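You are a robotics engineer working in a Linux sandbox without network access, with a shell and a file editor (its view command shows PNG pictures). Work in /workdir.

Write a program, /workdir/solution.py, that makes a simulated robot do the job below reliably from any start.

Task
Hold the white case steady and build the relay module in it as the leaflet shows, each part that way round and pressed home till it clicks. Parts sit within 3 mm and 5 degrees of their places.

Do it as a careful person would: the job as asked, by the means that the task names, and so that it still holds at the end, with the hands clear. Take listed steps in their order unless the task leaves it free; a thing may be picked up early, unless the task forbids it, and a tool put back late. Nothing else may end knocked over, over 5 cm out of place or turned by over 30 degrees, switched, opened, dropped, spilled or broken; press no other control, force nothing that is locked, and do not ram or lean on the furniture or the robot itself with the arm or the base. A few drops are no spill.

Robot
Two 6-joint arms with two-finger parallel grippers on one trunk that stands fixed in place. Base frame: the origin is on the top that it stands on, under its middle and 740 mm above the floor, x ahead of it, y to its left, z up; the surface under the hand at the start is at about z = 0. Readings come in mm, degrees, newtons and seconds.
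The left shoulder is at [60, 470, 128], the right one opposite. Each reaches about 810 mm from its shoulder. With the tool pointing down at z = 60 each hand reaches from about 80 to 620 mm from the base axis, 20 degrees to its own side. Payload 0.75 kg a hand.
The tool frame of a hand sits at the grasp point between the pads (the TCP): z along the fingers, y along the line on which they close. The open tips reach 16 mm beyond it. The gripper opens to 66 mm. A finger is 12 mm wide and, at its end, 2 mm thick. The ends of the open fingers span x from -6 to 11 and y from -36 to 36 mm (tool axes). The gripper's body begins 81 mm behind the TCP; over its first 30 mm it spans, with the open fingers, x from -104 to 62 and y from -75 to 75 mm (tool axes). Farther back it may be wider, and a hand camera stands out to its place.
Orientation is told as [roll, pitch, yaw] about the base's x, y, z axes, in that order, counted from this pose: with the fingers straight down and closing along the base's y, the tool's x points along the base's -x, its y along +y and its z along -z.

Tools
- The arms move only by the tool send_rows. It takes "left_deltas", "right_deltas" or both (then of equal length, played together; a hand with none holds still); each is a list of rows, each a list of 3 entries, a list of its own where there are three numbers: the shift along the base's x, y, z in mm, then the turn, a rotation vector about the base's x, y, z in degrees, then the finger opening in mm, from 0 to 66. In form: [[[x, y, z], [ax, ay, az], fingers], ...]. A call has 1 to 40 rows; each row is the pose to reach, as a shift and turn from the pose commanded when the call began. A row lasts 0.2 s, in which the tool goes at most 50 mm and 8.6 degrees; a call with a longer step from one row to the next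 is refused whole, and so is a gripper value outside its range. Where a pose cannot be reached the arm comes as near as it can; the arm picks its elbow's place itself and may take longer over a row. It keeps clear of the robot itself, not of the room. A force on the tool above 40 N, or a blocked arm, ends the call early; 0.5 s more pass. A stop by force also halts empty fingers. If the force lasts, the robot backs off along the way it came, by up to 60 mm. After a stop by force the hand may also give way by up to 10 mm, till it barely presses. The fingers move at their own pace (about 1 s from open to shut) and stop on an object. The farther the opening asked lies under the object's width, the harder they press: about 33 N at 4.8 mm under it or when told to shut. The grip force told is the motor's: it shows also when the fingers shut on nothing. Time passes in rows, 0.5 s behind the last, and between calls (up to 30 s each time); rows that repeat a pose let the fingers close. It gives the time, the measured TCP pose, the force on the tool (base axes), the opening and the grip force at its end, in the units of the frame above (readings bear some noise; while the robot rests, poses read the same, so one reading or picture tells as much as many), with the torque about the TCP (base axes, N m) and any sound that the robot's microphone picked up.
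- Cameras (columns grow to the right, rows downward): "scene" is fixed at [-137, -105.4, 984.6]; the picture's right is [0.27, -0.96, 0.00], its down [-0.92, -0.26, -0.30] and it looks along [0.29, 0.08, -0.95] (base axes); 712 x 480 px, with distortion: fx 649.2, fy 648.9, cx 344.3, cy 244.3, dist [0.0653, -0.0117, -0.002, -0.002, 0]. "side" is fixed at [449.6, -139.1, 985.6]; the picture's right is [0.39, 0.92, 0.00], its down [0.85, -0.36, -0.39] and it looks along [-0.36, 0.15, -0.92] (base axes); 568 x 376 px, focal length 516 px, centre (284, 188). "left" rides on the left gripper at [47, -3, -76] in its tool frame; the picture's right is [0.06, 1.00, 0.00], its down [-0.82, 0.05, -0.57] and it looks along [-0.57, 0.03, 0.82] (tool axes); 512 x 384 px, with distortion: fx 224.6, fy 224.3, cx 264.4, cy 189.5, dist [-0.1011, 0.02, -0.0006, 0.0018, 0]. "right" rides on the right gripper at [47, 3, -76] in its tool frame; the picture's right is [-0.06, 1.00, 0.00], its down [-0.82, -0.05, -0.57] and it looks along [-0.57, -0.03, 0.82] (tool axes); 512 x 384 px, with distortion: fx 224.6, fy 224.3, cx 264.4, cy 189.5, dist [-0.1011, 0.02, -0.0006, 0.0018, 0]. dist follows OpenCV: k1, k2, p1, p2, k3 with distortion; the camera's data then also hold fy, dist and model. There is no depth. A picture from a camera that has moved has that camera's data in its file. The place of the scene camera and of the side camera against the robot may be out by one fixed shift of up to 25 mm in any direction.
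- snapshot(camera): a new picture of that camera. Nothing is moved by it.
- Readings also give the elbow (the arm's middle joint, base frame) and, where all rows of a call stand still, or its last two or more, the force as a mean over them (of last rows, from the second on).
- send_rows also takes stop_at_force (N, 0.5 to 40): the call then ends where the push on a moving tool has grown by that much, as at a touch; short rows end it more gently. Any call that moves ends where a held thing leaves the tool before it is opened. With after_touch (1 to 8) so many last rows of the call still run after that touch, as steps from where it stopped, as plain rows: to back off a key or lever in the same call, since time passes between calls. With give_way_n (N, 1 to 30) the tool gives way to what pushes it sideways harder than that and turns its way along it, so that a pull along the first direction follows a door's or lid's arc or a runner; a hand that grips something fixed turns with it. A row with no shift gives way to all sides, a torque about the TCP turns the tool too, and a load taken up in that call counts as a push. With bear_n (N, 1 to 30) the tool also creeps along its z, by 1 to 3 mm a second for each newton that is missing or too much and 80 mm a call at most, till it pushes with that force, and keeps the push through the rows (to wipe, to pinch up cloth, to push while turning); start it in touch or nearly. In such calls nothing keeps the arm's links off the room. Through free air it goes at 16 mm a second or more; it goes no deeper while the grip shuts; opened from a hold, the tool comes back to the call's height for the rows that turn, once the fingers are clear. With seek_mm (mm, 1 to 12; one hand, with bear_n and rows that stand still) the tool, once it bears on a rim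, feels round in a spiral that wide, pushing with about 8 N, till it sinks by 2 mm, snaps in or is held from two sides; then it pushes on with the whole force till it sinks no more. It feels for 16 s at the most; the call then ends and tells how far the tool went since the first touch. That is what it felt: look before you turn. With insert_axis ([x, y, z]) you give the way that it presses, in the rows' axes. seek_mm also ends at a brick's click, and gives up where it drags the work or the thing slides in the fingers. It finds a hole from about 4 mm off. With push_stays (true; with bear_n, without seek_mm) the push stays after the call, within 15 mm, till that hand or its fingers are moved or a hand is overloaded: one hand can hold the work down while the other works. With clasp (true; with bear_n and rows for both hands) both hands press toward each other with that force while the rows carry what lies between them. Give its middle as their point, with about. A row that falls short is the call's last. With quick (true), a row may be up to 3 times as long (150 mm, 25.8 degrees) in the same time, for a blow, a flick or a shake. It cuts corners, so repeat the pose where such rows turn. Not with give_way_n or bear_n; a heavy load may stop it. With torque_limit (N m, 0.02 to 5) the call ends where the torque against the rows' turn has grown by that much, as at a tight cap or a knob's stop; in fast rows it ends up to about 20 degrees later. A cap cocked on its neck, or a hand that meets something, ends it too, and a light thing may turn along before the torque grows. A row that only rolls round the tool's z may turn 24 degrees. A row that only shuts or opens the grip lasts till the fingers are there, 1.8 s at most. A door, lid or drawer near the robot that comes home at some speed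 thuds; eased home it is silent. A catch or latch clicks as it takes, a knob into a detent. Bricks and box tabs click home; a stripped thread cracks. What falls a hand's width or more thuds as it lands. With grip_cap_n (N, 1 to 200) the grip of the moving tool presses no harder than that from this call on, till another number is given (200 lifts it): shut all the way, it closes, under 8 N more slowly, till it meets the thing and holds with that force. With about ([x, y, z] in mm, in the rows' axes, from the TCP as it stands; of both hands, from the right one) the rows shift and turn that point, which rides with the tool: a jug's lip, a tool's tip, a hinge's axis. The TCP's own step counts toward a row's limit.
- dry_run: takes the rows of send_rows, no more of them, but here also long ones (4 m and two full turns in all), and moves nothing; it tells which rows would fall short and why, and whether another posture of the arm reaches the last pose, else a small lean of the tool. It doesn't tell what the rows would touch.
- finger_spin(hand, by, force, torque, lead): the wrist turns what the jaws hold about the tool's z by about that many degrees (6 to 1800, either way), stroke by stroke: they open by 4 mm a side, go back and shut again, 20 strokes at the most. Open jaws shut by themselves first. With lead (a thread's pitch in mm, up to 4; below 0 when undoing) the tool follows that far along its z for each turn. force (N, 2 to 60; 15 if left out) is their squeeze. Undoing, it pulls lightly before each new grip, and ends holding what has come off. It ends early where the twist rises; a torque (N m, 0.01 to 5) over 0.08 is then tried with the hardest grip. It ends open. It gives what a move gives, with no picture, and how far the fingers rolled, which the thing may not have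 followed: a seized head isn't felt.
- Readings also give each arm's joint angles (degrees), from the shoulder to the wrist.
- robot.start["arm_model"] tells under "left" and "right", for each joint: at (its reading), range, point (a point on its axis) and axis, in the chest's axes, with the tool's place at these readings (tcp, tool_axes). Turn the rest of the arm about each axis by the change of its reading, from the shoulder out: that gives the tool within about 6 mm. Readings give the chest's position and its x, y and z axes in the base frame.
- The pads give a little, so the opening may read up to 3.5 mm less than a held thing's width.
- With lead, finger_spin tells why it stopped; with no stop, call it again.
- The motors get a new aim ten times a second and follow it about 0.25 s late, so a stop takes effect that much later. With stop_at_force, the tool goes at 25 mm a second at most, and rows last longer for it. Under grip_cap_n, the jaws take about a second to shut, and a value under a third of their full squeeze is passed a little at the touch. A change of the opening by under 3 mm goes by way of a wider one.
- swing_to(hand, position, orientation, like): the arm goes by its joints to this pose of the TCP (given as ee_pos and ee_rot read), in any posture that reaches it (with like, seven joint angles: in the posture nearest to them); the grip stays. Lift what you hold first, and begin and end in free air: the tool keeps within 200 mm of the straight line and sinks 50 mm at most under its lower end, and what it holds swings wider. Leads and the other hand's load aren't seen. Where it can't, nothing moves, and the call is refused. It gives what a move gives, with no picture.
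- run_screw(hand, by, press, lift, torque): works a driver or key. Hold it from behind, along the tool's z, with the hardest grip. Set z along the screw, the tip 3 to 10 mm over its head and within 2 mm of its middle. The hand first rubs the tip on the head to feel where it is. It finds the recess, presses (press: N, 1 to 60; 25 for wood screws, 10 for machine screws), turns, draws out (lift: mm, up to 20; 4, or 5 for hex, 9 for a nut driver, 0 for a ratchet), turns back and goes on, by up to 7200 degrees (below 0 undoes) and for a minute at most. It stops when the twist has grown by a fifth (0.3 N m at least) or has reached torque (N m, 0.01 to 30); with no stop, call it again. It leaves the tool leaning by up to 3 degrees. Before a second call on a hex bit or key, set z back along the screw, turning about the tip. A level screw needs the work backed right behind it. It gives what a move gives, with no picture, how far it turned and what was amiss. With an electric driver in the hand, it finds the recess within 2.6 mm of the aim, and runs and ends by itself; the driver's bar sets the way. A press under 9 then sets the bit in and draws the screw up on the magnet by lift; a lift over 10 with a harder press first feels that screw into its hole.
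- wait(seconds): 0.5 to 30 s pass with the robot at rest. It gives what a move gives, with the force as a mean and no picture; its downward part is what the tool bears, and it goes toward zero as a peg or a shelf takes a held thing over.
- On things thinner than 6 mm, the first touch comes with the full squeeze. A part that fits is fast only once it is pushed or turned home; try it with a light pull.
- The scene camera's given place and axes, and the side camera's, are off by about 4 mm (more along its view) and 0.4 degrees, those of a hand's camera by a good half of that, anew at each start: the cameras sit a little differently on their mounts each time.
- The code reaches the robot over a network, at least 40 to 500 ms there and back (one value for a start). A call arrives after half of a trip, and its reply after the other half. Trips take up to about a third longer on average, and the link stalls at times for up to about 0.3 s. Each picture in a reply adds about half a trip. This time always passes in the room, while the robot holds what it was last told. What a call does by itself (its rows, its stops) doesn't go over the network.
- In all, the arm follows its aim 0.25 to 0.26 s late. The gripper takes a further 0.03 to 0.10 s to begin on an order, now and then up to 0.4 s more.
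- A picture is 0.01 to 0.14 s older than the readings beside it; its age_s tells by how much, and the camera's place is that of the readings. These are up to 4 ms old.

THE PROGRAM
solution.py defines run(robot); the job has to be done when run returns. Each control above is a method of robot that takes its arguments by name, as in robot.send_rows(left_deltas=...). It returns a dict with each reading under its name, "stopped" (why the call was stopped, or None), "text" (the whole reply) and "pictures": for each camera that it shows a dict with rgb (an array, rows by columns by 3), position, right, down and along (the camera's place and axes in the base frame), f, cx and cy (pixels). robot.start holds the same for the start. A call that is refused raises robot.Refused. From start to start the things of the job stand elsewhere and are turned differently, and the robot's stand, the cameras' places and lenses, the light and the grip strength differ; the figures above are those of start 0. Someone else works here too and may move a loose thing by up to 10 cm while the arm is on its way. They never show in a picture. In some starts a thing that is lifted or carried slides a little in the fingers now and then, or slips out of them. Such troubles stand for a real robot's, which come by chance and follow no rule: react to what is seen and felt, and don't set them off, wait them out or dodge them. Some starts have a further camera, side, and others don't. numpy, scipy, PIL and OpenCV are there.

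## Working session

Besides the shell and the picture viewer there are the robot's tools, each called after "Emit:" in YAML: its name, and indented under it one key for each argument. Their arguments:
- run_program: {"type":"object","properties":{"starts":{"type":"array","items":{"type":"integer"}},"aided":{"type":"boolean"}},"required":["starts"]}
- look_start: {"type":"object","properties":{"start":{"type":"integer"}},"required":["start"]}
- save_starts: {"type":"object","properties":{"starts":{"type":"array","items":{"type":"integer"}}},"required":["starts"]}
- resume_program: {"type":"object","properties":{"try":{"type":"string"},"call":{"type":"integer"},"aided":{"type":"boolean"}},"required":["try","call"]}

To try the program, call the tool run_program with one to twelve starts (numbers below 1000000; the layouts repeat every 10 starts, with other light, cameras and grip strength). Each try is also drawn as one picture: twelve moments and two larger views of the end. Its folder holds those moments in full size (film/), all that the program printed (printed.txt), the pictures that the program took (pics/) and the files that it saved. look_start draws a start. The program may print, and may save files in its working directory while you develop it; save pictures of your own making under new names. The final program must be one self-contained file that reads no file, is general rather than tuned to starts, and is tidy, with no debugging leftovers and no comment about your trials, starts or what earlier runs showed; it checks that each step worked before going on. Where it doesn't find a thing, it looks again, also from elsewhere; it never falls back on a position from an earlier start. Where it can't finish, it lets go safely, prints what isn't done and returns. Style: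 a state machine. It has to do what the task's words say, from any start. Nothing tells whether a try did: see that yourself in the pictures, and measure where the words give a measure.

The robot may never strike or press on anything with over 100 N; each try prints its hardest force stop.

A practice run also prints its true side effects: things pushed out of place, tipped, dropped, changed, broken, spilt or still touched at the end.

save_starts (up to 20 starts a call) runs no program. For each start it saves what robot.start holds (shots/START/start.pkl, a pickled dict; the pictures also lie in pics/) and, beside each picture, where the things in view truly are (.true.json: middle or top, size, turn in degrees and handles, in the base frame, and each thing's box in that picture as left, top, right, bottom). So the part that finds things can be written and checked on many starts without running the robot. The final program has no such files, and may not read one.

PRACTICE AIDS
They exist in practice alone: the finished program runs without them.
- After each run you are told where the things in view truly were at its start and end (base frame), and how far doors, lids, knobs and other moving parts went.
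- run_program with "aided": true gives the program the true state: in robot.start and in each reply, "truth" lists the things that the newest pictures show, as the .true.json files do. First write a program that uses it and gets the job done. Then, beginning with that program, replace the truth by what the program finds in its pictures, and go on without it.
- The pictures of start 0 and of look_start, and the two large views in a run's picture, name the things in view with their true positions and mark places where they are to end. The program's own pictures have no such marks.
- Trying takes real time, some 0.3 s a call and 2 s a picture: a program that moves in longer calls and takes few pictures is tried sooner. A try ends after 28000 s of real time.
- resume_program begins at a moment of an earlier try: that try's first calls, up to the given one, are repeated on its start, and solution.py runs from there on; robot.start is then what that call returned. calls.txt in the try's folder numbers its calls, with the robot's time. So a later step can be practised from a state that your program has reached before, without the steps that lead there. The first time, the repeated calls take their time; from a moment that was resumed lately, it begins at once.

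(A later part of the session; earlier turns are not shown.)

```bash
cd /workdir; cat src/k_job.py; cat dev/mkexp.sh; cat dev/e27.py; cat dev/e34.py
```

```text
# ----------------------------------------------------------------------------
# The job, as a state machine.
# ----------------------------------------------------------------------------

State = Enum('State', 'SURVEY FIND CHOOSE MAKE_ROOM RELAY SET_DOWN STAND_UP HOLD PICK ALIGN PRESS RELEASE RECOVER '
                      'FINISH GIVE_UP END')
TRIES_A_STEP = 14
REPEATS = 10


class Job(Worker):
    """Each state is a method that does its work, checks it, and returns the next state."""

    def __init__(self, robot):
        super().__init__(robot)
        self.state, self.step, self.plan, self.target = State.SURVEY, STEPS[0], Plan(), None
        self.done, self.pops_before = {}, {}
        self.tries = self.misfits = self.slides = self.relays = self.repeats = self.clicks_before = 0
        self.trouble = self.last_place = None

    def run(self):
        while self.state is not State.END:
            try:
                self.state = getattr(self, 'on_' + self.state.name.lower())()
            except Exception as trouble:  # no fault of any kind may leave the hands on the work
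                print(f'{self.state.name}: {trouble}')
                self.tries, self.trouble = self.tries + 1, trouble
                self.spurn(trouble)
                last_resort = State.END if self.state is State.GIVE_UP else State.GIVE_UP
                self.state = last_resort if self.tries > TRIES_A_STEP + 4 else State.RECOVER
        undone = [step.name for step in STEPS if step.name not in self.done]
        undone += ['a part that came loose again'] * self.is_any_loose()
        print('Not done: ' + ', '.join(undone) if undone else 'The module is built.')

    @property
    def part(self):
        return self.plan.take.thing

    def spurn(self, trouble):
        """Marks the grasps that have led to a trouble, so that the next plan prefers others."""
        if self.state in (State.ALIGN, State.PRESS) and (isinstance(trouble, Blocked) or self.misfits > 1):
            self.spurned += [self.plan.take.grasp, self.plan.hold.grasp]
        elif self.latest and (isinstance(trouble, Blocked) or self.tries > 1):
            self.spurned += [self.latest.grasp]
        self.latest = None

    def has_clicked(self):
        """Whether the part has clicked; a latch that lets go and takes again also clicks."""
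        clicks, pops = self.link.clicks - self.clicks_before, self.link.pops - self.pops_before[self.step.name]
        return clicks > pops or (clicks > 0 and self.offset(self.step, self.part)[0] < 3)

    def is_any_loose(self):
        return self.link.clicks - self.link.pops < len(self.done)

    def next_step(self):
        """The leaflet's next step; but first any part within reach that may have come loose since it was pressed."""
        done, pops = STEPS[:len(self.done)], self.link.pops if self.is_any_loose() else 0
        within_reach = list(itertools.dropwhile(lambda step: step.kind != 'hood', done)) or done[::-1]
        doubtful = [step for step in within_reach if self.pops_before[step.name] < pops]
        if doubtful and self.repeats < REPEATS and not self.loads():
            return doubtful[0]
        return next(iter(STEPS[len(done):]), None)

    def parts_for(self, step):
        """The parts that would do for a step."""
        part = self.done.get(step.name) or self.load(self.arms[step.hand]) or self.things.get(step.name)
        spare = [plug for plug in self.plugs if plug not in self.done.values()]
        return [part] if part else [plug for plug in spare if plug.host] or spare

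    def remedy(self, step, parts, score):
        """A state that would make a tight step roomier, and its target; that is None where nothing would help."""
        room = self.room_for([step])
        if room < ENOUGH / (1 + self.slides) and self.slides < 4:
            alike = [other for other in STEPS if other.kind == step.kind and other.name not in self.done]
            slide = self.roomier_place(alike or [step]) or self.roomier_place([step])
            if slide is None and room < ENOUGH / 2:
                slide = self.roomier_place([step], LONG_SLIDES)
            if slide:
                return State.MAKE_ROOM, slide
        if room <= (2 + self.relays) * score or parts[0].host is self.case:
            return None, None
        relay = self.handier_place(step, parts, score) if self.relays < 4 else None
        score, parts = (relay[0].score, [relay[0].thing]) if relay else (score, parts)
        if step.kind == 'plug' and score < ENOUGH / 2 and self.slides < 6:
            for slide in filter(None, (self.way_clear(plug) for plug in parts if plug.host is None)):
                if slide[1].score > 2 * score:
                    return State.MAKE_ROOM, slide
        if step.hides_case and not relay and score < ENOUGH / 2 and self.slides < 4:
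            return State.MAKE_ROOM, self.roomier_place([step], part=parts[0])
        return State.RELAY, relay

    def follow_case(self):
        """The case's berth is where it stood at first, or where someone else has put it since."""
        here = self.case.pose().copy()
        if self.berth is None or (self.last_place is not None and norm((here - self.last_place)[:2, 3]) > 25):
            self.berth = here
        self.last_place = here

    def clear_hands(self):
        for arm in sorted(self.arms.values(), key=lambda arm: arm is self.holder):
            if arm is self.holder:
                self.free_case()
            self.rest(arm)

    def on_survey(self):
        for arm in self.arms.values():
            self.rest(arm)
            self.calibrate(arm)
        return State.FIND

    def on_find(self):
        """Finds whatever has no known place."""
        self.clear_hands()
        views = self.overviews()
        if self.things['leaflet'].place is None:
            self.find_leaflet(views)
        for kind in dict.fromkeys(thing.kind for thing in self.lost()):
            self.find([thing for thing in self.lost() if thing.kind == kind], views)
        board, rails = self.things['board'], self.things['rails']
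        if rails.place is None:
            rails.put(None, above(board.pose(), -board.floor))
        return State.CHOOSE

    def on_choose(self):
        if self.tries > TRIES_A_STEP:
            return State.FINISH
        if any(arm.mount is None for arm in self.arms.values()):
            return State.SURVEY
        if self.lost():
            return State.FIND
        if self.toppled():
            return State.SET_DOWN if self.loads() else State.STAND_UP
        step = self.step = self.next_step()
        if step is None:
            return State.FINISH
        if step.is_sideways:
            self.clear_hands()
        self.follow_case()
        parts = self.parts_for(step)
        self.plan = self.best_plan(step, parts)
        is_badly_held = self.misfits > 2 or self.plan.score < ENOUGH / 3
        if any(is_badly_held or part.host.hand != step.hand for part in self.loads()):
            return State.SET_DOWN
        if self.plan.score < ENOUGH and not isinstance(parts[0].host, Arm):
            remedy, self.target = self.remedy(step, parts, self.plan.score)
            if self.target:
                return remedy
        if self.plan.take:
            return State.HOLD
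        if step.name in self.done:
            self.pops_before[step.name] = self.link.pops
        self.case.astray, parts[0].root().astray = self.tries % 3 == 1, self.tries % 3 == 1 and not self.loads()
        raise Trouble(f'there is no room to put the {step.name} in')

    def on_make_room(self):
        place, hold = self.target
        self.clear_hands()
        self.slides += 1
        self.grasp(hold)
        self.last_place = None
        self.draw(hold, place)
        return State.CHOOSE

    def on_relay(self):
        pick, host, place = self.target
        self.clear_hands()
        self.pick(pick)
        self.relays += 1
        self.lay(pick.thing, host, place)
        return State.CHOOSE

    def on_set_down(self):
        """Lays a part that is badly held on the table, to take it afresh."""
        self.clear_hands()
        for part in self.loads():
            self.lay(part, *self.spare_place(part))
        self.misfits = 0
        return State.CHOOSE

    def on_stand_up(self):
        """Takes a toppled part one move nearer to standing on the table, and then looks how it lies."""
        self.clear_hands()
        part = self.toppled()[0]
        pick, place = self.righting(part)
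        if pick is None:
            for thing in [part] + [plug for plug in self.plugs if plug.host is None]:
                thing.astray = norm(step_between(part.pose(), thing.pose())[:2]) < 50
            raise Trouble(f'there is no room to stand the {part.name} up')
        self.pick(pick)
        self.lay(part, None, place)
        part.fall()
        self.tries += 1
        return State.CHOOSE

    def on_hold(self):
        if self.plan.hold is not self.hold:
            self.clear_hands()
            self.hold_case(self.plan.hold)
        return State.PICK

    def on_pick(self):
        step, part = self.step, self.part
        self.clicks_before, self.pops_before[step.name] = self.link.clicks, self.link.pops
        self.repeats += step.name in self.done
        if part.host is self.case:
            self.grasp(self.plan.take)
            part.put(self.arms[step.hand], inverse(self.arms[step.hand].pose) @ part.pose(self.arms[step.hand]))
            return State.PRESS
        if not isinstance(part.host, Arm):
            if step.hides_case:
                self.preview(step, self.plan.take.grasp)
            self.pick(self.plan.take)
        return State.ALIGN

    def on_align(self):
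        self.line_up(self.step, self.part)
        return State.PRESS

    def on_press(self):
        step, part = self.step, self.part
        (self.press_sideways if step.is_sideways else self.press_down)(step, part, self.has_clicked)
        if self.has_clicked() or step.name in self.done:
            return State.RELEASE
        if step.is_sideways and self.offset(step, part)[0] < 1.6 and self.is_near_home(step, part, 2.5):
            self.link.clicks += 1  # a click that falls between two calls is not heard
            return State.RELEASE
        self.misfits += 1
        raise Trouble(f'the {part.name} did not click home')

    def on_release(self):
        step, part, arm, is_new = self.step, self.part, self.part.host, self.step.name not in self.done
        part.put(self.case, step.home)
        self.done[step.name] = part
        self.tries = self.misfits = self.slides = self.relays = 0
        self.spurned = []
        self.let_go(arm, GRIPS[step.kind])
        if not self.looks_seated(arm, step, part) and is_new:
            print(f'the {part.name} does not seem to sit right')
            self.pops_before[step.name] = -1
        return State.CHOOSE

    def on_recover(self):
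        """Takes stock after a trouble: what is still held, and what has to be looked for."""
        self.link.call('wait', seconds=1)
        for arm in self.arms.values():
            part = self.load(arm)
            if part and arm.gap < part.held_by.width / 2:
                if self.is_near_home(self.step, part, 3):
                    part.put(self.case, self.step.short_of_home(self.offset(self.step, part)[0]))
                else:
                    part.fall()
            elif part and self.done.get(self.step.name) is part:
                return State.RELEASE
        for arm in self.arms.values():
            if arm is not self.holder:
                self.retreat(arm, self.step)
        if self.hold and (self.times_spurned(self.hold.grasp) or not self.hold.grip.is_met_by(self.holder.gap)):
            self.clear_hands()
        if isinstance(self.trouble, Missing):
            thing = self.trouble.thing
            (thing.root() if self.tries % 2 or thing.host is self.case else thing).astray = True
        return State.CHOOSE

    def on_finish(self):
        if self.loads():
            return State.SET_DOWN
        self.clear_hands()
        if self.berth is None or self.case in self.lost() or not self.is_astray(self.case.pose()) or self.slides > 9:
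            return State.END
        self.target = self.way_back()
        return State.MAKE_ROOM if self.target else State.END

    def on_give_up(self):
        """Lowers what a hand still holds until it touches, and takes both hands clear, as far as they will go."""
        for arm in self.arms.values():
            with suppress(Trouble):
                if self.load(arm):
                    arm.aim_at(above(arm.aim, -arm.pose[2, 3]), stop_at_force=10, free=False)
                    self.load(arm).fall()
            with suppress(Trouble):
                arm.grip(min(arm.gap + 14, OPEN))
                self.leave(arm, STANDOFF)
                self.rest(arm)
        return State.END


def run(robot):
    Job(robot).run()
cd /workdir; (echo "import sys"; cat src/[a-z]_*.py dev/exp_head.py "$@") > ${OUT:-solution.py}
def main(r):
    job=Job(r)
    if int(r.start['left_ee_pos'][0])%2:job.link.fixed_cameras=['scene'];print('no side')
    job.run()
def drops(r):
    rng=np.random.default_rng(int(r.start['left_ee_pos'][0]*10+r.start['right_ee_pos'][1]*-10))
    for k in [rng.choice([11,12,11,12,5,6,7])]:DROP[STEPS[k].name]=rng.uniform(60,130)
    print(DROP)
def main(r):
    job=JOB[0]=Job(r);drops(r)
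    if int(r.start['left_ee_pos'][0])%2 or r.start['pictures']['scene']['position'][2]<700:job.link.fixed_cameras=['scene'];print('no side')
    job.run()
```

```bash
cd /workdir; cat src/i_plan.py; wc -l src/*; cat dev/plan_rand.py
```

```text
# ----------------------------------------------------------------------------
# Planning: the grasps and holds that leave both arms most room.
# ----------------------------------------------------------------------------

STANDOFF = 50.0
DOWN_PUSHES, PLUG_PUSHES = (6, 10, 14), (6, 9, 12, 15, 18, 21)
ROOMY, ENOUGH = 16.0, 5.0
STEADINESS = (20, 42, 60), (0.2, 0.4, 1.0)  # by the elbow's angle: a stretched arm moves in jerks
# Slides of the case from its berth: by how far, in which directions, and with which turns.
SHORT_SLIDES = (0, 18, 33, 50, 68, 86), (0, -30, 30, -60, 60, -90, 90, 180), (0, -10, 10, -19, 19)
LONG_SLIDES = (0, 45, 80, 110, 140), range(-150, 181, 30), (0, -17, 17, -34, 34)
FEET = np.array([[0.0, 0, 0], [60, 470, 0], [60, -470, 0]])
PINCH_LEANS = (-24, -36, 24, 32, 0)
SPARE_SPOTS = [(x, y) for x in (90, 140, 40, 190, 240, 290) for y in (-130, -180, -230, -280, 130, 180, 230, 280)]


def viewpoint(grasp):
    """Where the hand first looks at what it is going to grasp."""
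    return above(grasp @ shift(z=-45), 18)


def way_in(grasp):
    return [grasp, above(grasp, STANDOFF), viewpoint(grasp)]


def way_along(first, last):
    """The poses of a hand that takes a thing, draws it over the table and lets go."""
    return way_in(first) + [first, last, above(last, STANDOFF)]


@dataclass
class Option:
    """One way for a hand to take a part or to hold the case."""
    score: float
    hand: str
    grip: Grip
    grasp: np.ndarray
    thing: Thing
    balls: np.ndarray    # the room that the arm takes meanwhile


@dataclass
class Plan:
    score: float = 0.0
    take: Option = None
    hold: Option = None


def best_first(options):
    return sorted(options, key=lambda option: -option.score)


def paired(takes, holds):
    """The take and the hold that leave most room, also between the two arms."""
    best, takes = Plan(), best_first(takes)[:24]
    for hold in best_first(holds):
        for take in itertools.takewhile(lambda take: take.score * hold.score / ROOMY > best.score, takes):
            gap = min(1.5 * (ball_gaps(take.balls, hold.balls).min() + 2 - ARM_GAP), ROOMY)
            best = best_first([best, Plan(take.score * hold.score * gap / ROOMY ** 2, take, hold)])[0]
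    return best


@contextmanager
def supposing(thing, place, host=None):
    """Lets a thing lie elsewhere, in thought."""
    real = thing.host, thing.place
    thing.host, thing.place = host, place
    try:
        yield
    finally:
        thing.host, thing.place = real


class Planner(Bench):
    def __init__(self, robot):
        super().__init__(robot)
        self.spurned, self.latest = [], None

    def times_spurned(self, grasp):
        return sum(np.allclose(grasp, other) for other in self.spurned)

    def weigh(self, hand, grip, thing, choices, shared=None, force=NO_FORCE):
        """Scores choices of (grasp, cost, poses that it needs) by their least gap; fingers need less than the rest.

        The poses come in runs of three, within which the forearm should not roll over. The first so many poses
        are shared with the other arm; a force is made in the first one.
        """
        solved = [(grasp, cost, poses, postures) for grasp, cost, poses in choices
                  if len(postures := postures_for(hand, poses)) == len(poses)]
        if not solved:
            return []
        grasps, costs, poses, postures = map(np.array, zip(*solved))
        room, finger = Room(hand, HAND_BALLS, self.boxes([thing])), np.r_[TIP_BALLS, ROOT_BALLS]
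        fingers = np.r_[both_fingers(finger, grip.width), both_fingers(finger, grip.opening)]
        balls, weights = placed(poses, fingers), np.where(fingers[:, 2] > -20, 8, 3)
        gaps = np.minimum(box_gaps(balls, room.boxes), ball_gaps(balls, room.balls) - 3) * weights
        to_limits = np.minimum(postures - JOINT_LOW, JOINT_HIGH - postures).min(axis=2)
        slack = np.minimum(np.abs(postures[..., 4]) - 8, to_limits - 3)
        clear = room.clearance(postures.reshape(-1, 6)).reshape(slack.shape)
        aims = np.array([[joints + bend(hand, joints, force)] for joints in postures[:, 0]])
        as_read = np.concatenate([postures, aims], axis=1).reshape(-1, 6) - self.arms[hand].offsets
        to_post = ball_gaps(arm_balls(hand, as_read, HAND_BALLS), POST_BALLS).reshape(len(poses), -1).min(axis=1) - 1
        scores = np.minimum(np.min([gaps.min(axis=2), 2.5 * slack, clear], axis=(0, 2)), 2 * to_post).clip(0, ROOMY)
        rolls = np.ptp(postures[..., 3].reshape(len(poses), -1, 3), axis=2).max(axis=1)
        scores *= (1 - costs) * np.interp(postures[:, 0, 2], *STEADINESS) * np.where(rolls > 90, 0.4, 1)
        options = []
        for score, grasp, joints, aim in zip(scores, grasps, postures, aims):
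            if score > 0:
                taken = arm_balls(hand, np.r_[joints[:shared], aim], hand_balls(grip.opening)).reshape(-1, 4)
                taken = taken[np.linalg.norm(taken[:, :2] - self.case.pose()[:2, 3], axis=1) < 280]
                score *= 0.4 ** self.times_spurned(grasp)
                options.append(Option(score, hand, grip, grasp, thing, taken))
        return best_first(options)

    def leeway(self, option):
        """How freely the robot, which keeps its hands off its own feet, lets a hand take a thing where it lies."""
        arm, pose, opening = self.arms[option.hand], option.thing.pose() @ option.grasp, option.grip.opening
        balls = placed(pose, hand_balls(opening))
        gap = min(box_gaps(balls, BASE_PLATES).min(), ball_gaps(balls, POST_BALLS[:2]).min() - 4)
        inward = unit(min(FEET - pose[:3, 3] * [1, 1, 0], key=norm)) + DOWN / 2
        for margin, share in ((8, 1.0), (3, 0.5), (0, 0.2)):
            tests = (arm.may_reach(above(shift(*margin * inward) @ pose, rise), opening) for rise in (30, 0))
            if gap > margin + 26 or (gap > margin - 10 and all(tests)):
                return share
        return 0.0

    def allowed(self, options):
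        """The options that the robot allows, scored by their leeway, until enough of them have full leeway."""
        found, free = [], 0
        for option in best_first(options):
            share = self.leeway(option) if free < 12 else 0.0
            option.score, free = share * option.score, free + (share == 1)
            found += [option] * (share > 0)
        return best_first(found)

    def push(self, step):
        """The force that a step usually needs."""
        return (PLUG_PUSHES[3] if step.is_sideways else DOWN_PUSHES[1]) * self.case.pose()[:3, :3] @ step.axis

    def takes(self, step, part=None):
        """Ways to bring a part home."""
        grip, case = GRIPS[step.kind], self.case.pose()
        before = case @ step.short_of_home(step.depth + 8)
        in_hand = part is not None and isinstance(part.host, Arm)
        choices = [(grasp, cost, [case @ step.home @ grasp, before @ grasp, above(before @ grasp, 35)]
                    + (way_in(part.pose() @ grasp) if part and not in_hand else []))
                   for grasp, cost in ([(inverse(part.place), 0)] if in_hand else grip.grasps())]
        options = self.weigh(step.hand, grip, part, choices, force=self.push(step))
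        carried = [Thing(step.name, step.kind, above(before, height)).balls() for height in (0, 35)]
        for option in options:
            option.balls = np.concatenate([option.balls, *carried])
        return self.allowed(options) if part and not in_hand and part.root() is not self.case else options

    def reaches(self, part, grips):
        """Ways for either hand to take a part, only to lay it elsewhere."""
        options = []
        for hand, grip in itertools.product(HANDS, grips):
            choices = [(grasp, cost, way_in(part.pose() @ grasp)) for grasp, cost in grip.grasps()]
            options += self.weigh(hand, grip, part, choices)
        return best_first(options)

    def picks(self, part, grips=None):
        picks = self.allowed(self.reaches(part, grips or [part.grip()]))
        if not picks and not grips and part.may_topple and not part.is_upright_plug:
            picks = self.allowed(self.reaches(part, [part.cross_grip()]))
        return picks[:6]

    def ear_holds(self, hand, place=None, force=NO_FORCE):
        """Ways to hold the case where it is, or to draw it to a place."""
        grip, here = GRIPS[hand + ' ear'], self.case.pose()
        choices = [(grasp, cost / 3, way_in(here @ grasp) if place is None else way_along(here @ grasp, place @ grasp))
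                   for grasp, cost in grip.grasps()]
        return self.weigh(hand, grip, self.case, choices, 1, force)

    def holds(self, step):
        return self.ear_holds(OTHER[step.hand], force=-self.push(step) * step.is_sideways)

    def best_plan(self, step, parts):
        """The best plan for a step; the present hold is kept where it will do."""
        takes = [take for part in parts for take in self.takes(step, part)]
        if self.hold and self.hold.hand != step.hand and not step.is_sideways:
            plan = paired(takes, [self.hold])
            if plan.score > 0.6 * self.hold.score:
                return plan
        return paired(takes, self.holds(step)) if takes else Plan()

    def is_clear(self, thing, margin):
        """Whether a thing, with what sits in it, keeps a margin from all else."""
        own = [other for other in self.known() if other.root() is thing]
        balls = np.concatenate([placed(other.pose() @ inverse(other.place), other.balls()) for other in own])
        fixed = np.r_[POST_BALLS, BASE_BALLS]
        return min(box_gaps(balls, BASE_PLATES + self.boxes(own)).min(), ball_gaps(balls, fixed).min()) > margin

    def room_for(self, steps, floor=0.0, part=None):
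        """The least score that the case's place allows the steps; it stops counting at a floor."""
        least = ROOMY
        for step in steps:
            takes = self.takes(step, part) if least > floor else []
            least = min(least, paired(takes, self.holds(step)).score if takes and takes[0].score > floor else 0)
        return least

    def roomier_place(self, steps, slides=SHORT_SLIDES, part=None):
        """A place for the case near its first one where the steps have more room, and a hold to slide it there."""
        here, best, most = self.case.pose(), None, max(1.5 * self.room_for(steps, 0, part), ENOUGH / 2)
        places = [stepped(self.berth, np.r_[apply(turn(z=way), [length, 0, 0]), 0, 0, yaw])
                  for length, way, yaw in itertools.product(*slides) if length or not way]
        for place in sorted(places, key=lambda place: norm(step_between(here, place) * [1, 1, 1, 1, 1, 1.8])):
            if best and most > ENOUGH * (1.2 if self.is_astray(place) else 2):
                continue
            with supposing(self.case, place):
                score = self.room_for(steps, most, part) if self.is_clear(self.case, 10) else 0
            if score > most and (hold := self.sliding_hold(place)):
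                best, most = (place, hold), 1.2 * score
        return best

    def sliding_hold(self, place):
        here = self.case.pose()
        with supposing(self.case, stepped(here, step_between(here, place) / 2)):
            hands = HANDS if self.is_clear(self.case, 0) else ()
        holds = [hold for hand in hands for hold in self.ear_holds(hand, place)]
        return best_first(holds)[0] if holds else None

    def is_astray(self, place):
        """Whether a place is too far from the case's first one to leave the case there."""
        step = step_between(self.berth, place)
        return norm(step[:2]) > 37 or abs(step[5]) > 23

    def way_back(self):
        """A free place for the case, nearer to its first one, and a hold to slide it there."""
        for share in (0.15, 0.3, 0.0, 0.45):
            place = stepped(self.berth, share * step_between(self.berth, self.case.pose()))
            with supposing(self.case, place):
                is_free = self.is_clear(self.case, 5)
            if is_free and (hold := self.sliding_hold(place)):
                return place, hold
        return None

    def way_clear(self, plug):
        """A place to draw a plug to that is hemmed in, and a hold to pinch it by.

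        The pinch takes what lies farthest from the robot's nearest foot, or else the plug's two ends.
        """
        here = plug.pose()
        outward = unit(min(here[:3, 3] - FEET, key=norm)) @ here[:3, :3]
        facing = np.degrees(np.arctan2(outward[1], outward[0]))
        grips = [Grip(24, 46, out * outward[:2], 1.5, (facing, facing + 180), PINCH_LEANS, 12) for out in (3, 6, 9)]
        grips.append(Grip(26, 38, (0, 0), 1.5, (0, 180), PINCH_LEANS, 12))
        for length, angle in itertools.product((65, 45, 25), (0, -40, 40, -80, 80)):
            place, holds = here @ shift(*apply(turn(z=angle), length * outward)), []
            with supposing(plug, place):
                is_free = self.is_clear(plug, length / 3)
            for hand, grip in itertools.product(HANDS, grips * bool(is_free)):
                off_middle = (norm(grip.middle) / 10) ** 2
                choices = [(grasp, cost + (1 - cost) * off_middle, way_along(here @ grasp, place @ grasp))
                           for grasp, cost in grip.grasps()]
                holds += self.weigh(hand, grip, plug, choices)
            if holds := self.allowed(holds):
                return place, holds[0]
        return None

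    def free_places(self, part, attitude=np.eye(4)):
        """Where a part may be laid, as host and place, spot by spot: a plug on the fitted hood, or on the table."""
        hood, here, yaws = self.things['hood'], part.pose(), range(0, 360, 30)
        is_hood_free = hood.host is self.case and not any(plug.host is hood for plug in self.plugs)
        if part.is_upright_plug and is_hood_free:
            yield [(hood, upright(-22, 0, hood.shape.high[2], yaw)) for yaw in yaws]
        for spot in sorted(SPARE_SPOTS, key=lambda spot: norm(here[:2, 3] - spot)):
            places = []
            for place in [upright(*spot, 0, yaw_of(here) + yaw) @ attitude for yaw in yaws]:
                with supposing(part, place):
                    places += [(None, place)] * bool(self.is_clear(part, 30))
            yield places

    def laying(self, pick, host, place):
        """The score for laying a part down with the grasp that took it."""
        part = pick.thing
        with supposing(part, place, host):
            options = self.weigh(pick.hand, pick.grip, part, [(pick.grasp, 0, way_in(part.pose() @ pick.grasp))])
        return options[0].score if options else 0.0

    def spare_place(self, part):
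        """A place where the hand can lay what it holds."""
        pick = Option(ROOMY, part.host.hand, part.held_by, inverse(part.place), part, NO_BALLS)
        for places in self.free_places(part):
            best = max(places, key=lambda place: self.laying(pick, *place), default=None)
            if best and self.laying(pick, *best) > ENOUGH:
                return best
        raise Trouble(f'there is no room to lay the {part.name} down')

    def handier_place(self, step, parts, score):
        """A way to take one of the parts, the most awkward first, and a place from which it is easier to bring home."""
        holds, most, best = self.holds(step), 1.5 * score, None
        for picks in sorted(filter(None, map(self.picks, parts)), key=lambda picks: picks[0].score):
            part = picks[0].thing
            for places in self.free_places(part):
                for host, place in places:
                    with supposing(part, place, host):
                        onward = paired(self.takes(step, part), holds).score
                    for pick in picks if onward > most else []:
                        score = onward * pick.score * self.laying(pick, host, place) / ROOMY ** 2
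                        if score > most:
                            most, best = score, (pick, host, place)
                if best and most > 0.3 * picks[0].score * self.room_for([step]) / ROOMY:
                    break
            if best:
                return best
        return None

    def righting(self, part):
        """A way to take a toppled part, and a place: a quarter turn nearer to upright, or else handier for that."""
        steep = [part.grip((180,), (-50, -54, -45)), part.grip((0,), (40, 36, 45))]
        for is_turned in (False,) if part.host else (True, False):
            picks, best = self.picks(part, steep if is_turned else None), (0.0, None, None)
            attitude = resting(part.shape, QUARTER_TURN) if is_turned else np.eye(4)
            for places in self.free_places(part, attitude) if picks else ():
                for _, place in places:
                    with supposing(part, place):
                        onward = ROOMY if is_turned else max([0] + [way.score for way in self.reaches(part, steep)])
                    for pick in picks if onward > ENOUGH else ():
                        score = onward * pick.score * self.laying(pick, None, place) / ROOMY ** 2
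                        best = max(best, (score, pick, place), key=lambda way: way[0])
                if best[0] > 0.6 * picks[0].score:
                    break
            if best[0] > is_turned * ENOUGH:
                return best[1:]
        return None, None
    92 src/a_geom.py
   115 src/b_solid.py
   110 src/c_models.py
   203 src/d_view.py
   175 src/d_wsearch.py
   237 src/e_kin.py
   254 src/f_arm.py
   171 src/g_things.py
   106 src/g_world.py
   398 src/h_job.py
   326 src/i_plan.py
   232 src/j_work.py
   288 src/k_job.py
  2707 total
exec(open('plan_test.py').read().split('for st in eval')[0])
def layout(seed):
    g=np.random.default_rng(seed);U=g.uniform
    while True:
        job=mk(0);T=job.things
        if seed<0:return job
        for t in T.values():
            if t.host is None:t.place=None
        def put(t,xs,ys,yaws,margin,z=0):
            for _ in range(60):
                t.place=upright(U(*xs),U(*ys),z,U(*yaws))
                if t.kind=='leaflet' or job.is_clear(t,margin):return True
            return False
        ok=put(T['leaflet'],(395,520),(-50,125),(-108,-72),0) and put(job.case,(105,200),(-15,58),(-125,-55),10) and put(job.tray,(165,258),(-292,-215),(-125,-58),10) and put(T['board'],(-20,68),(225,300),(-125,-55),10,12) and put(T['hood'],(145,282),(170,325),(-125,-55),10)
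        for k,p in enumerate(job.plugs):ok=ok and put(p,(-70,155),((-200,-45),(-260,-120),(-300,-140),(-370,-200))[k],(-127,-53) if k<2 else (53,127),12)
        if ok:T['rails'].place=T['board'].place@shift(z=-12);return job
def disturb(job,g):
    k=len(job.done);t=job.case if g.random()<.6 else job.parts_for(STEPS[k])[0].root();old=t.place
    for _ in range(40):
        a=g.uniform(0,7);t.place=stepped(old,np.array([*g.uniform(50,100)*np.array([np.cos(a),np.sin(a)]),0,0,0,g.uniform(-15,15)]))
        if t.kind!='board' and job.is_clear(t,12) and t.place[0,3]>-60:job.hold=None;return f'MOVED@{k}{t.kind}{to_twist(t.place)[[0,1,5]].round().astype(int).tolist()}'.replace(' ','')
    t.place=old;return 'unmoved'
def simulate(job,seed=None):
    out=[];job.berth=job.case.pose().copy();low=16;g=np.random.default_rng(seed);when=g.choice([0,0,1,1,1,8,9,10,11]) if seed and seed>=1000 else -1
    while len(job.done)<14:
        if len(job.done)==when:when=-1;job.follow_case();out.append(disturb(job,g))
        try:s=Job.__dict__['on_choose'].__closure__[0].cell_contents(job)
        except Trouble as t:out.append('FAIL '+str(t));low=0;break
        if s is State.MAKE_ROOM:out.append(f'ROOM{job.target[1].thing.name[:4]}{step_between(job.berth if job.target[1].thing is job.case else job.target[1].thing.place,job.target[0])[[0,1,5]].round().astype(int).tolist()}{job.target[1].score:.0f}'.replace(' ',''));job.target[1].thing.place=job.target[0];job.slides+=1;job.hold=None;job.last_place=None
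        elif s is State.RELAY:p,h,pl=job.target;out.append(f'R{"h" if h else "t"}{p.score:.0f}');p.thing.put(h,pl);job.relays+=1;job.hold=None
        else:
            P=job.plan;low=min(low,P.score)
            if P.score<5:out.append(f'{job.step.name[:3]}{P.score:.1f}')
            job.hold=P.hold;job.part.put(job.case,job.step.home);job.done[job.step.name]=job.part;job.link.clicks+=1;job.pops_before[job.step.name]=0;job.slides=job.relays=0
    if low and job.is_astray(job.case.pose()):out.append('BACK '+('ok' if job.way_back() else 'FAIL'))
    return low,out
if __name__=='__main__':
    for seed in eval(sys.argv[1]):
        t0=time.time();job=layout(seed);c=to_twist(job.case.place)[[0,1,5]].round().astype(int).tolist()
        low,out=simulate(job,seed);print(seed,c,f'{low:.1f}',' '.join(out),f'{time.time()-t0:.0f}s',flush=True)
```

```bash
cd /workdir; OUT=/tmp/lib.py sh dev/mkexp.sh; cd dev; timeout 550 python plan_rand.py "[19,1052,1070]" > /tmp/a.txt & cd /workdir/dev; timeout 550 python plan_rand.py "[1077,1099,1151]" > /tmp/b.txt; wait; cat /tmp/a.txt /tmp/b.txt; cat exp_head.py
```

```text
19 [111, 8, -75] 7.8 ROOMcase[29,-16,-10]16 ROOMcase[68,0,-19]15 Rh16 Rh16 BACK ok 9s
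1052 [194, 50, -114] 4.9 MOVED@8case[229,117,-129] Rt15 Rt16 ROOMcase[-40,-69,34]15 Rh15 Rh16 ROOMcase[-50,0,0]16 bac4.9 BACK ok 6s
1070 [166, 36, -94] 6.8 unmoved Rt12 ROOMcase[0,18,-19]15 Rh16 Rh16 ROOMplug[-9,64,0]15 7s
1077 [172, 56, -73] 6.3 Rt16 MOVED@9case[168,141,-59] ROOMcase[0,0,19]6 Rt16 Rt16 ROOMcase[0,-110,-34]14 BACK ok 7s
1099 [167, 27, -110] 6.8 MOVED@0case[218,35,-97] Rt13 ROOMplug[-42,50,0]16 Rh16 ROOMcase[-50,0,0]15 Rh16 BACK ok 6s
1151 [142, 52, -111] 6.4 ROOMcase[0,-33,10]15 MOVED@9case[152,102,-109] ROOMcase[43,-74,10]2 Rh15 Rh16 BACK ok 7s
import pickle,time,json,glob,traceback,io,os
np.set_printoptions(precision=1,suppress=True,linewidth=200)
class Rec:
    def __init__(s,r):s.r=r;s.start=r.start;s.log=[];s.Refused=r.Refused;s.notes=[];s.base=0;s.t0=time.time()
    def __getattr__(s,n):
        def f(**k):
            r=getattr(s.r,n)(**k);s.log.append((n,k,{**r,'pictures':{c:{**p,'rgb':cv2.imencode('.png',p['rgb'])[1]} for c,p in r.get('pictures',{}).items()}}))
            if s.said() not in([],['taken']):print('  !',len(s.log),s.said())
            return r
        return f
    def said(s):return [x[:260] for x in s.log[-1][2]['text'].split('\n') if not x.startswith(('left_','right_','t:','chest','left j','right j','stops so','hardest'))]
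    def save(s):
        pickle.dump((s.start,s.log),open('log.pkl','wb'));pickle.dump(s.notes,open('notes.pkl','wb'))
def truth_pose(t):return upright(t['centre'][0],t['centre'][1],t['foot_top_z'][0],t['yaw'])
REC=None
def _named():
    N={('shape',k):v for k,v in SHAPES.items()};N.update({('step',s.name):s for s in STEPS});N.update({('grip',k):v for k,v in GRIPS.items()})
    N.update({('state',s.name):s for s in State});N.update({('class',k):v for k,v in globals().items() if isinstance(v,type) and v.__module__==Shape.__module__});N['robot',0]=REC;return N
class Pk(pickle.Pickler):
    def persistent_id(s,o):return s.ids.get(id(o))
class Unpk(pickle.Unpickler):
    def persistent_load(s,p):return GRIPS['plug'] if 'pin' in p else _named()[tuple(p.split('|')) if p[-1]!='0' or p.startswith('step') else (p.split('|')[0],0)]
def checkpoint(job,tag):
    n=len(REC.log)+REC.base;keep=job.link.reply,job.trouble;job.link.reply=None
    if job.trouble:job.trouble=(type(job.trouble).__name__,getattr(job.trouble,'thing',None))
    p=Pk(open(f'ck_{n}.pkl','wb'),4);p.ids={id(v):f'{k[0]}|{k[1]}' for k,v in _named().items()}
    if not os.path.exists(f'ck_{n}.done'):p.dump(job)
    job.link.reply,job.trouble=keep;print('CK',n,f'({len(REC.log)})',tag,f'{time.time()-REC.t0:.0f}s')
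def restore(run,n):
    job=Unpk(open(glob.glob(f'/workdir/runs/{run}*/ck_{n}.pkl')[0],'rb')).load();REC.base=n;job.link.reply=REC.start
    if job.trouble:k,t=job.trouble;job.trouble=globals()[k](t or 'earlier')
    if not isinstance(job.pops_before,dict):job.pops_before={n:0 for n in job.done}
    for k,v in vars(Job(REC)).items():vars(job).setdefault(k,v)
    if isinstance(job.done,list):
        job.done={n:next(t for t in job.things.values() if t.host is job.case and np.allclose(t.place,s.home)) for n,s in zip(job.done,STEPS)};job.step=STEPS[min(len(job.done),13)]
    for t in job.things.values():vars(t).setdefault('astray',False);vars(t).setdefault('guesses',[]);vars(t).setdefault('held_by',GRIPS.get(t.kind));vars(t).setdefault('face',0);vars(t).setdefault('may_topple',t.name in TRAY_PLACES);vars(t).setdefault('floor',12. if t.kind=='board' else 0.)
    return job
def tilt_of(pose):return np.degrees(np.arccos(np.clip(pose[2, 2], -1, 1)))
_match=Edges.match
def match(e,o,b):
    r=_match(e,o,b);e.weight=r[1];Fit.last=e;return r
Edges.match=match
_measure=Bench.measure
def measure(job,view,thing,level,guess=None):
    g=thing.pose(view.eye.arm) if guess is None else guess
    f=_measure(job,view,thing,level,guess);e=f.edges=Fit.last if f.count else None
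    if VERBOSE>(guess is not None):print('   see',len(REC.log),thing.name,f'sup {f.support:.2f} n {f.count}',to_twist(inverse(g@shift(*thing.shape.middle))@f.seen@shift(*thing.shape.middle)).round(1),f'tilt {tilt_of(f.seen):.1f} z {f.seen[2,3]:.1f}')
    call=max([i for i,x in enumerate(REC.log) if x[0]=='snapshot' and x[1]['camera']==view.eye.source],default=-1)
    if e is not None:REC.notes.append(dict(call=call,name=thing.name,kind=thing.kind,pose=f.pose,guess=inverse(view.pose)@g,held=isinstance(thing.host,Arm),cam=view.given,mount=view.eye.arm and view.eye.arm.mount,given_mount=view.eye.arm and view.eye.arm.given_mount,support=f.support,a=view.project(apply(f.pose,e.points-e.halves*.5)).astype('f2'),b=view.project(apply(f.pose,e.points+e.halves*.5)).astype('f2'),w=e.weight.astype('f2')))
    return f
Bench.measure=measure
_rate=Bench.rate
def rate(job,view,thing,guess):
    f=_rate(job,view,thing,guess)
    if VERBOSE:print(f'   rate {len(REC.log)} {view.eye.source} {thing.name} q {f.quality:.2f} sup {f.support:.2f} at',f.seen[:3,3].round(0),f'{yaw_of(f.seen):.0f} tilt {tilt_of(f.seen):.1f}')
    return f
Bench.rate=rate
_offset=Worker.offset
def offset(job,step,part):
    o=_offset(job,step,part)
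    if VERBOSE:a=part.host;print(f'  offset {len(REC.log)} {o[0]:.1f}',o[1],o[2],'F',a.force,'case',job.case.pose(a)[:3,3],f'{yaw_of(job.case.pose(a)):.1f}',job.holder.force if job.hold else '')
    return o
Worker.offset=offset
def desc(G):
    return f"y{yaw_of(G@FINGERS_DOWN):.0f}p{np.degrees(np.arcsin(G[:3,2]@(turn(z=yaw_of(G@FINGERS_DOWN))[:3,0])))*-1:.0f}" if G is not None else '-'
def _wrap(name):
    f=getattr(Job,name)
    def g(job):
        if name!='on_survey':checkpoint(job,name[3:].upper()+' '+(job.step.name if job.step else ''))
        if STOP(job):return State.END
        out=f(job)
        if name=='on_choose' and job.plan.take:P=job.plan;print(f'  plan {P.score:.0f} take {P.take.score:.0f} {P.take.thing.name} {desc(P.take.grasp)} hold {P.hold.score:.0f} {desc(P.hold.grasp)} x {P.hold.grip.middle}')
        if name in('on_find','on_finish','on_make_room'):report(job)
        return out
    setattr(Job,name,g)
for _n in [n for n in vars(Job) if n.startswith('on_')]:_wrap(_n)
_spurn=Job.spurn
def spurn(job,t):
    if not isinstance(t,Trouble):print('FAULT '+traceback.format_exc(limit=-4).replace('\n','\n.'))
    _spurn(job,t)
Job.spurn=spurn
STOP=lambda job:False
VERBOSE=1
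def from_truth(job,T):
    n=0
    for t in T:
        k=t['name'].split()[-1]
        if k in('case','board','hood','leaflet'):job.things[k].place=truth_pose(t)
        if k=='display':job.tray.place=truth_pose(t)@shift(-67,30,-5)
        if k=='plug':job.plugs[n].place=truth_pose(t);n+=1
    job.things['rails'].place=job.things['board'].place@shift(z=-12)
def report(job):
    print(' chart',job.chart.errors[:12],job.chart.errors[24:],[(t.name,*[round(float(x)) for x in(*t.place[:2,3],yaw_of(t.place))]) for t in job.known() if t.host is None and t.kind!='rails'])
class Tee:
    def __init__(s):s.f=open('trace.txt','w');s.o=sys.stdout
    def write(s,x):
        s.f.write(x);s.f.flush();s.line=getattr(s,'line','')+x
        if s.line.endswith('\n'):
            if not s.line.startswith((' ','CK')) or 'pop' in s.line or ('stopped' in s.line and 'seek' not in s.line and 'sank' not in s.line):s.o.write(s.line)
            s.line=''
    def flush(s):pass
def main(r):Job(r).run()
def run(robot):
    global REC
    REC=r=Rec(robot);sys.stdout=Tee()
    try:main(r)
    except Exception:print(traceback.format_exc(limit=-4).replace('\n','\n.'))
    finally:print(f'real {time.time()-r.t0:.0f}s cpu {time.process_time():.0f}s');sys.stdout=sys.stdout.o;r.save()
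```

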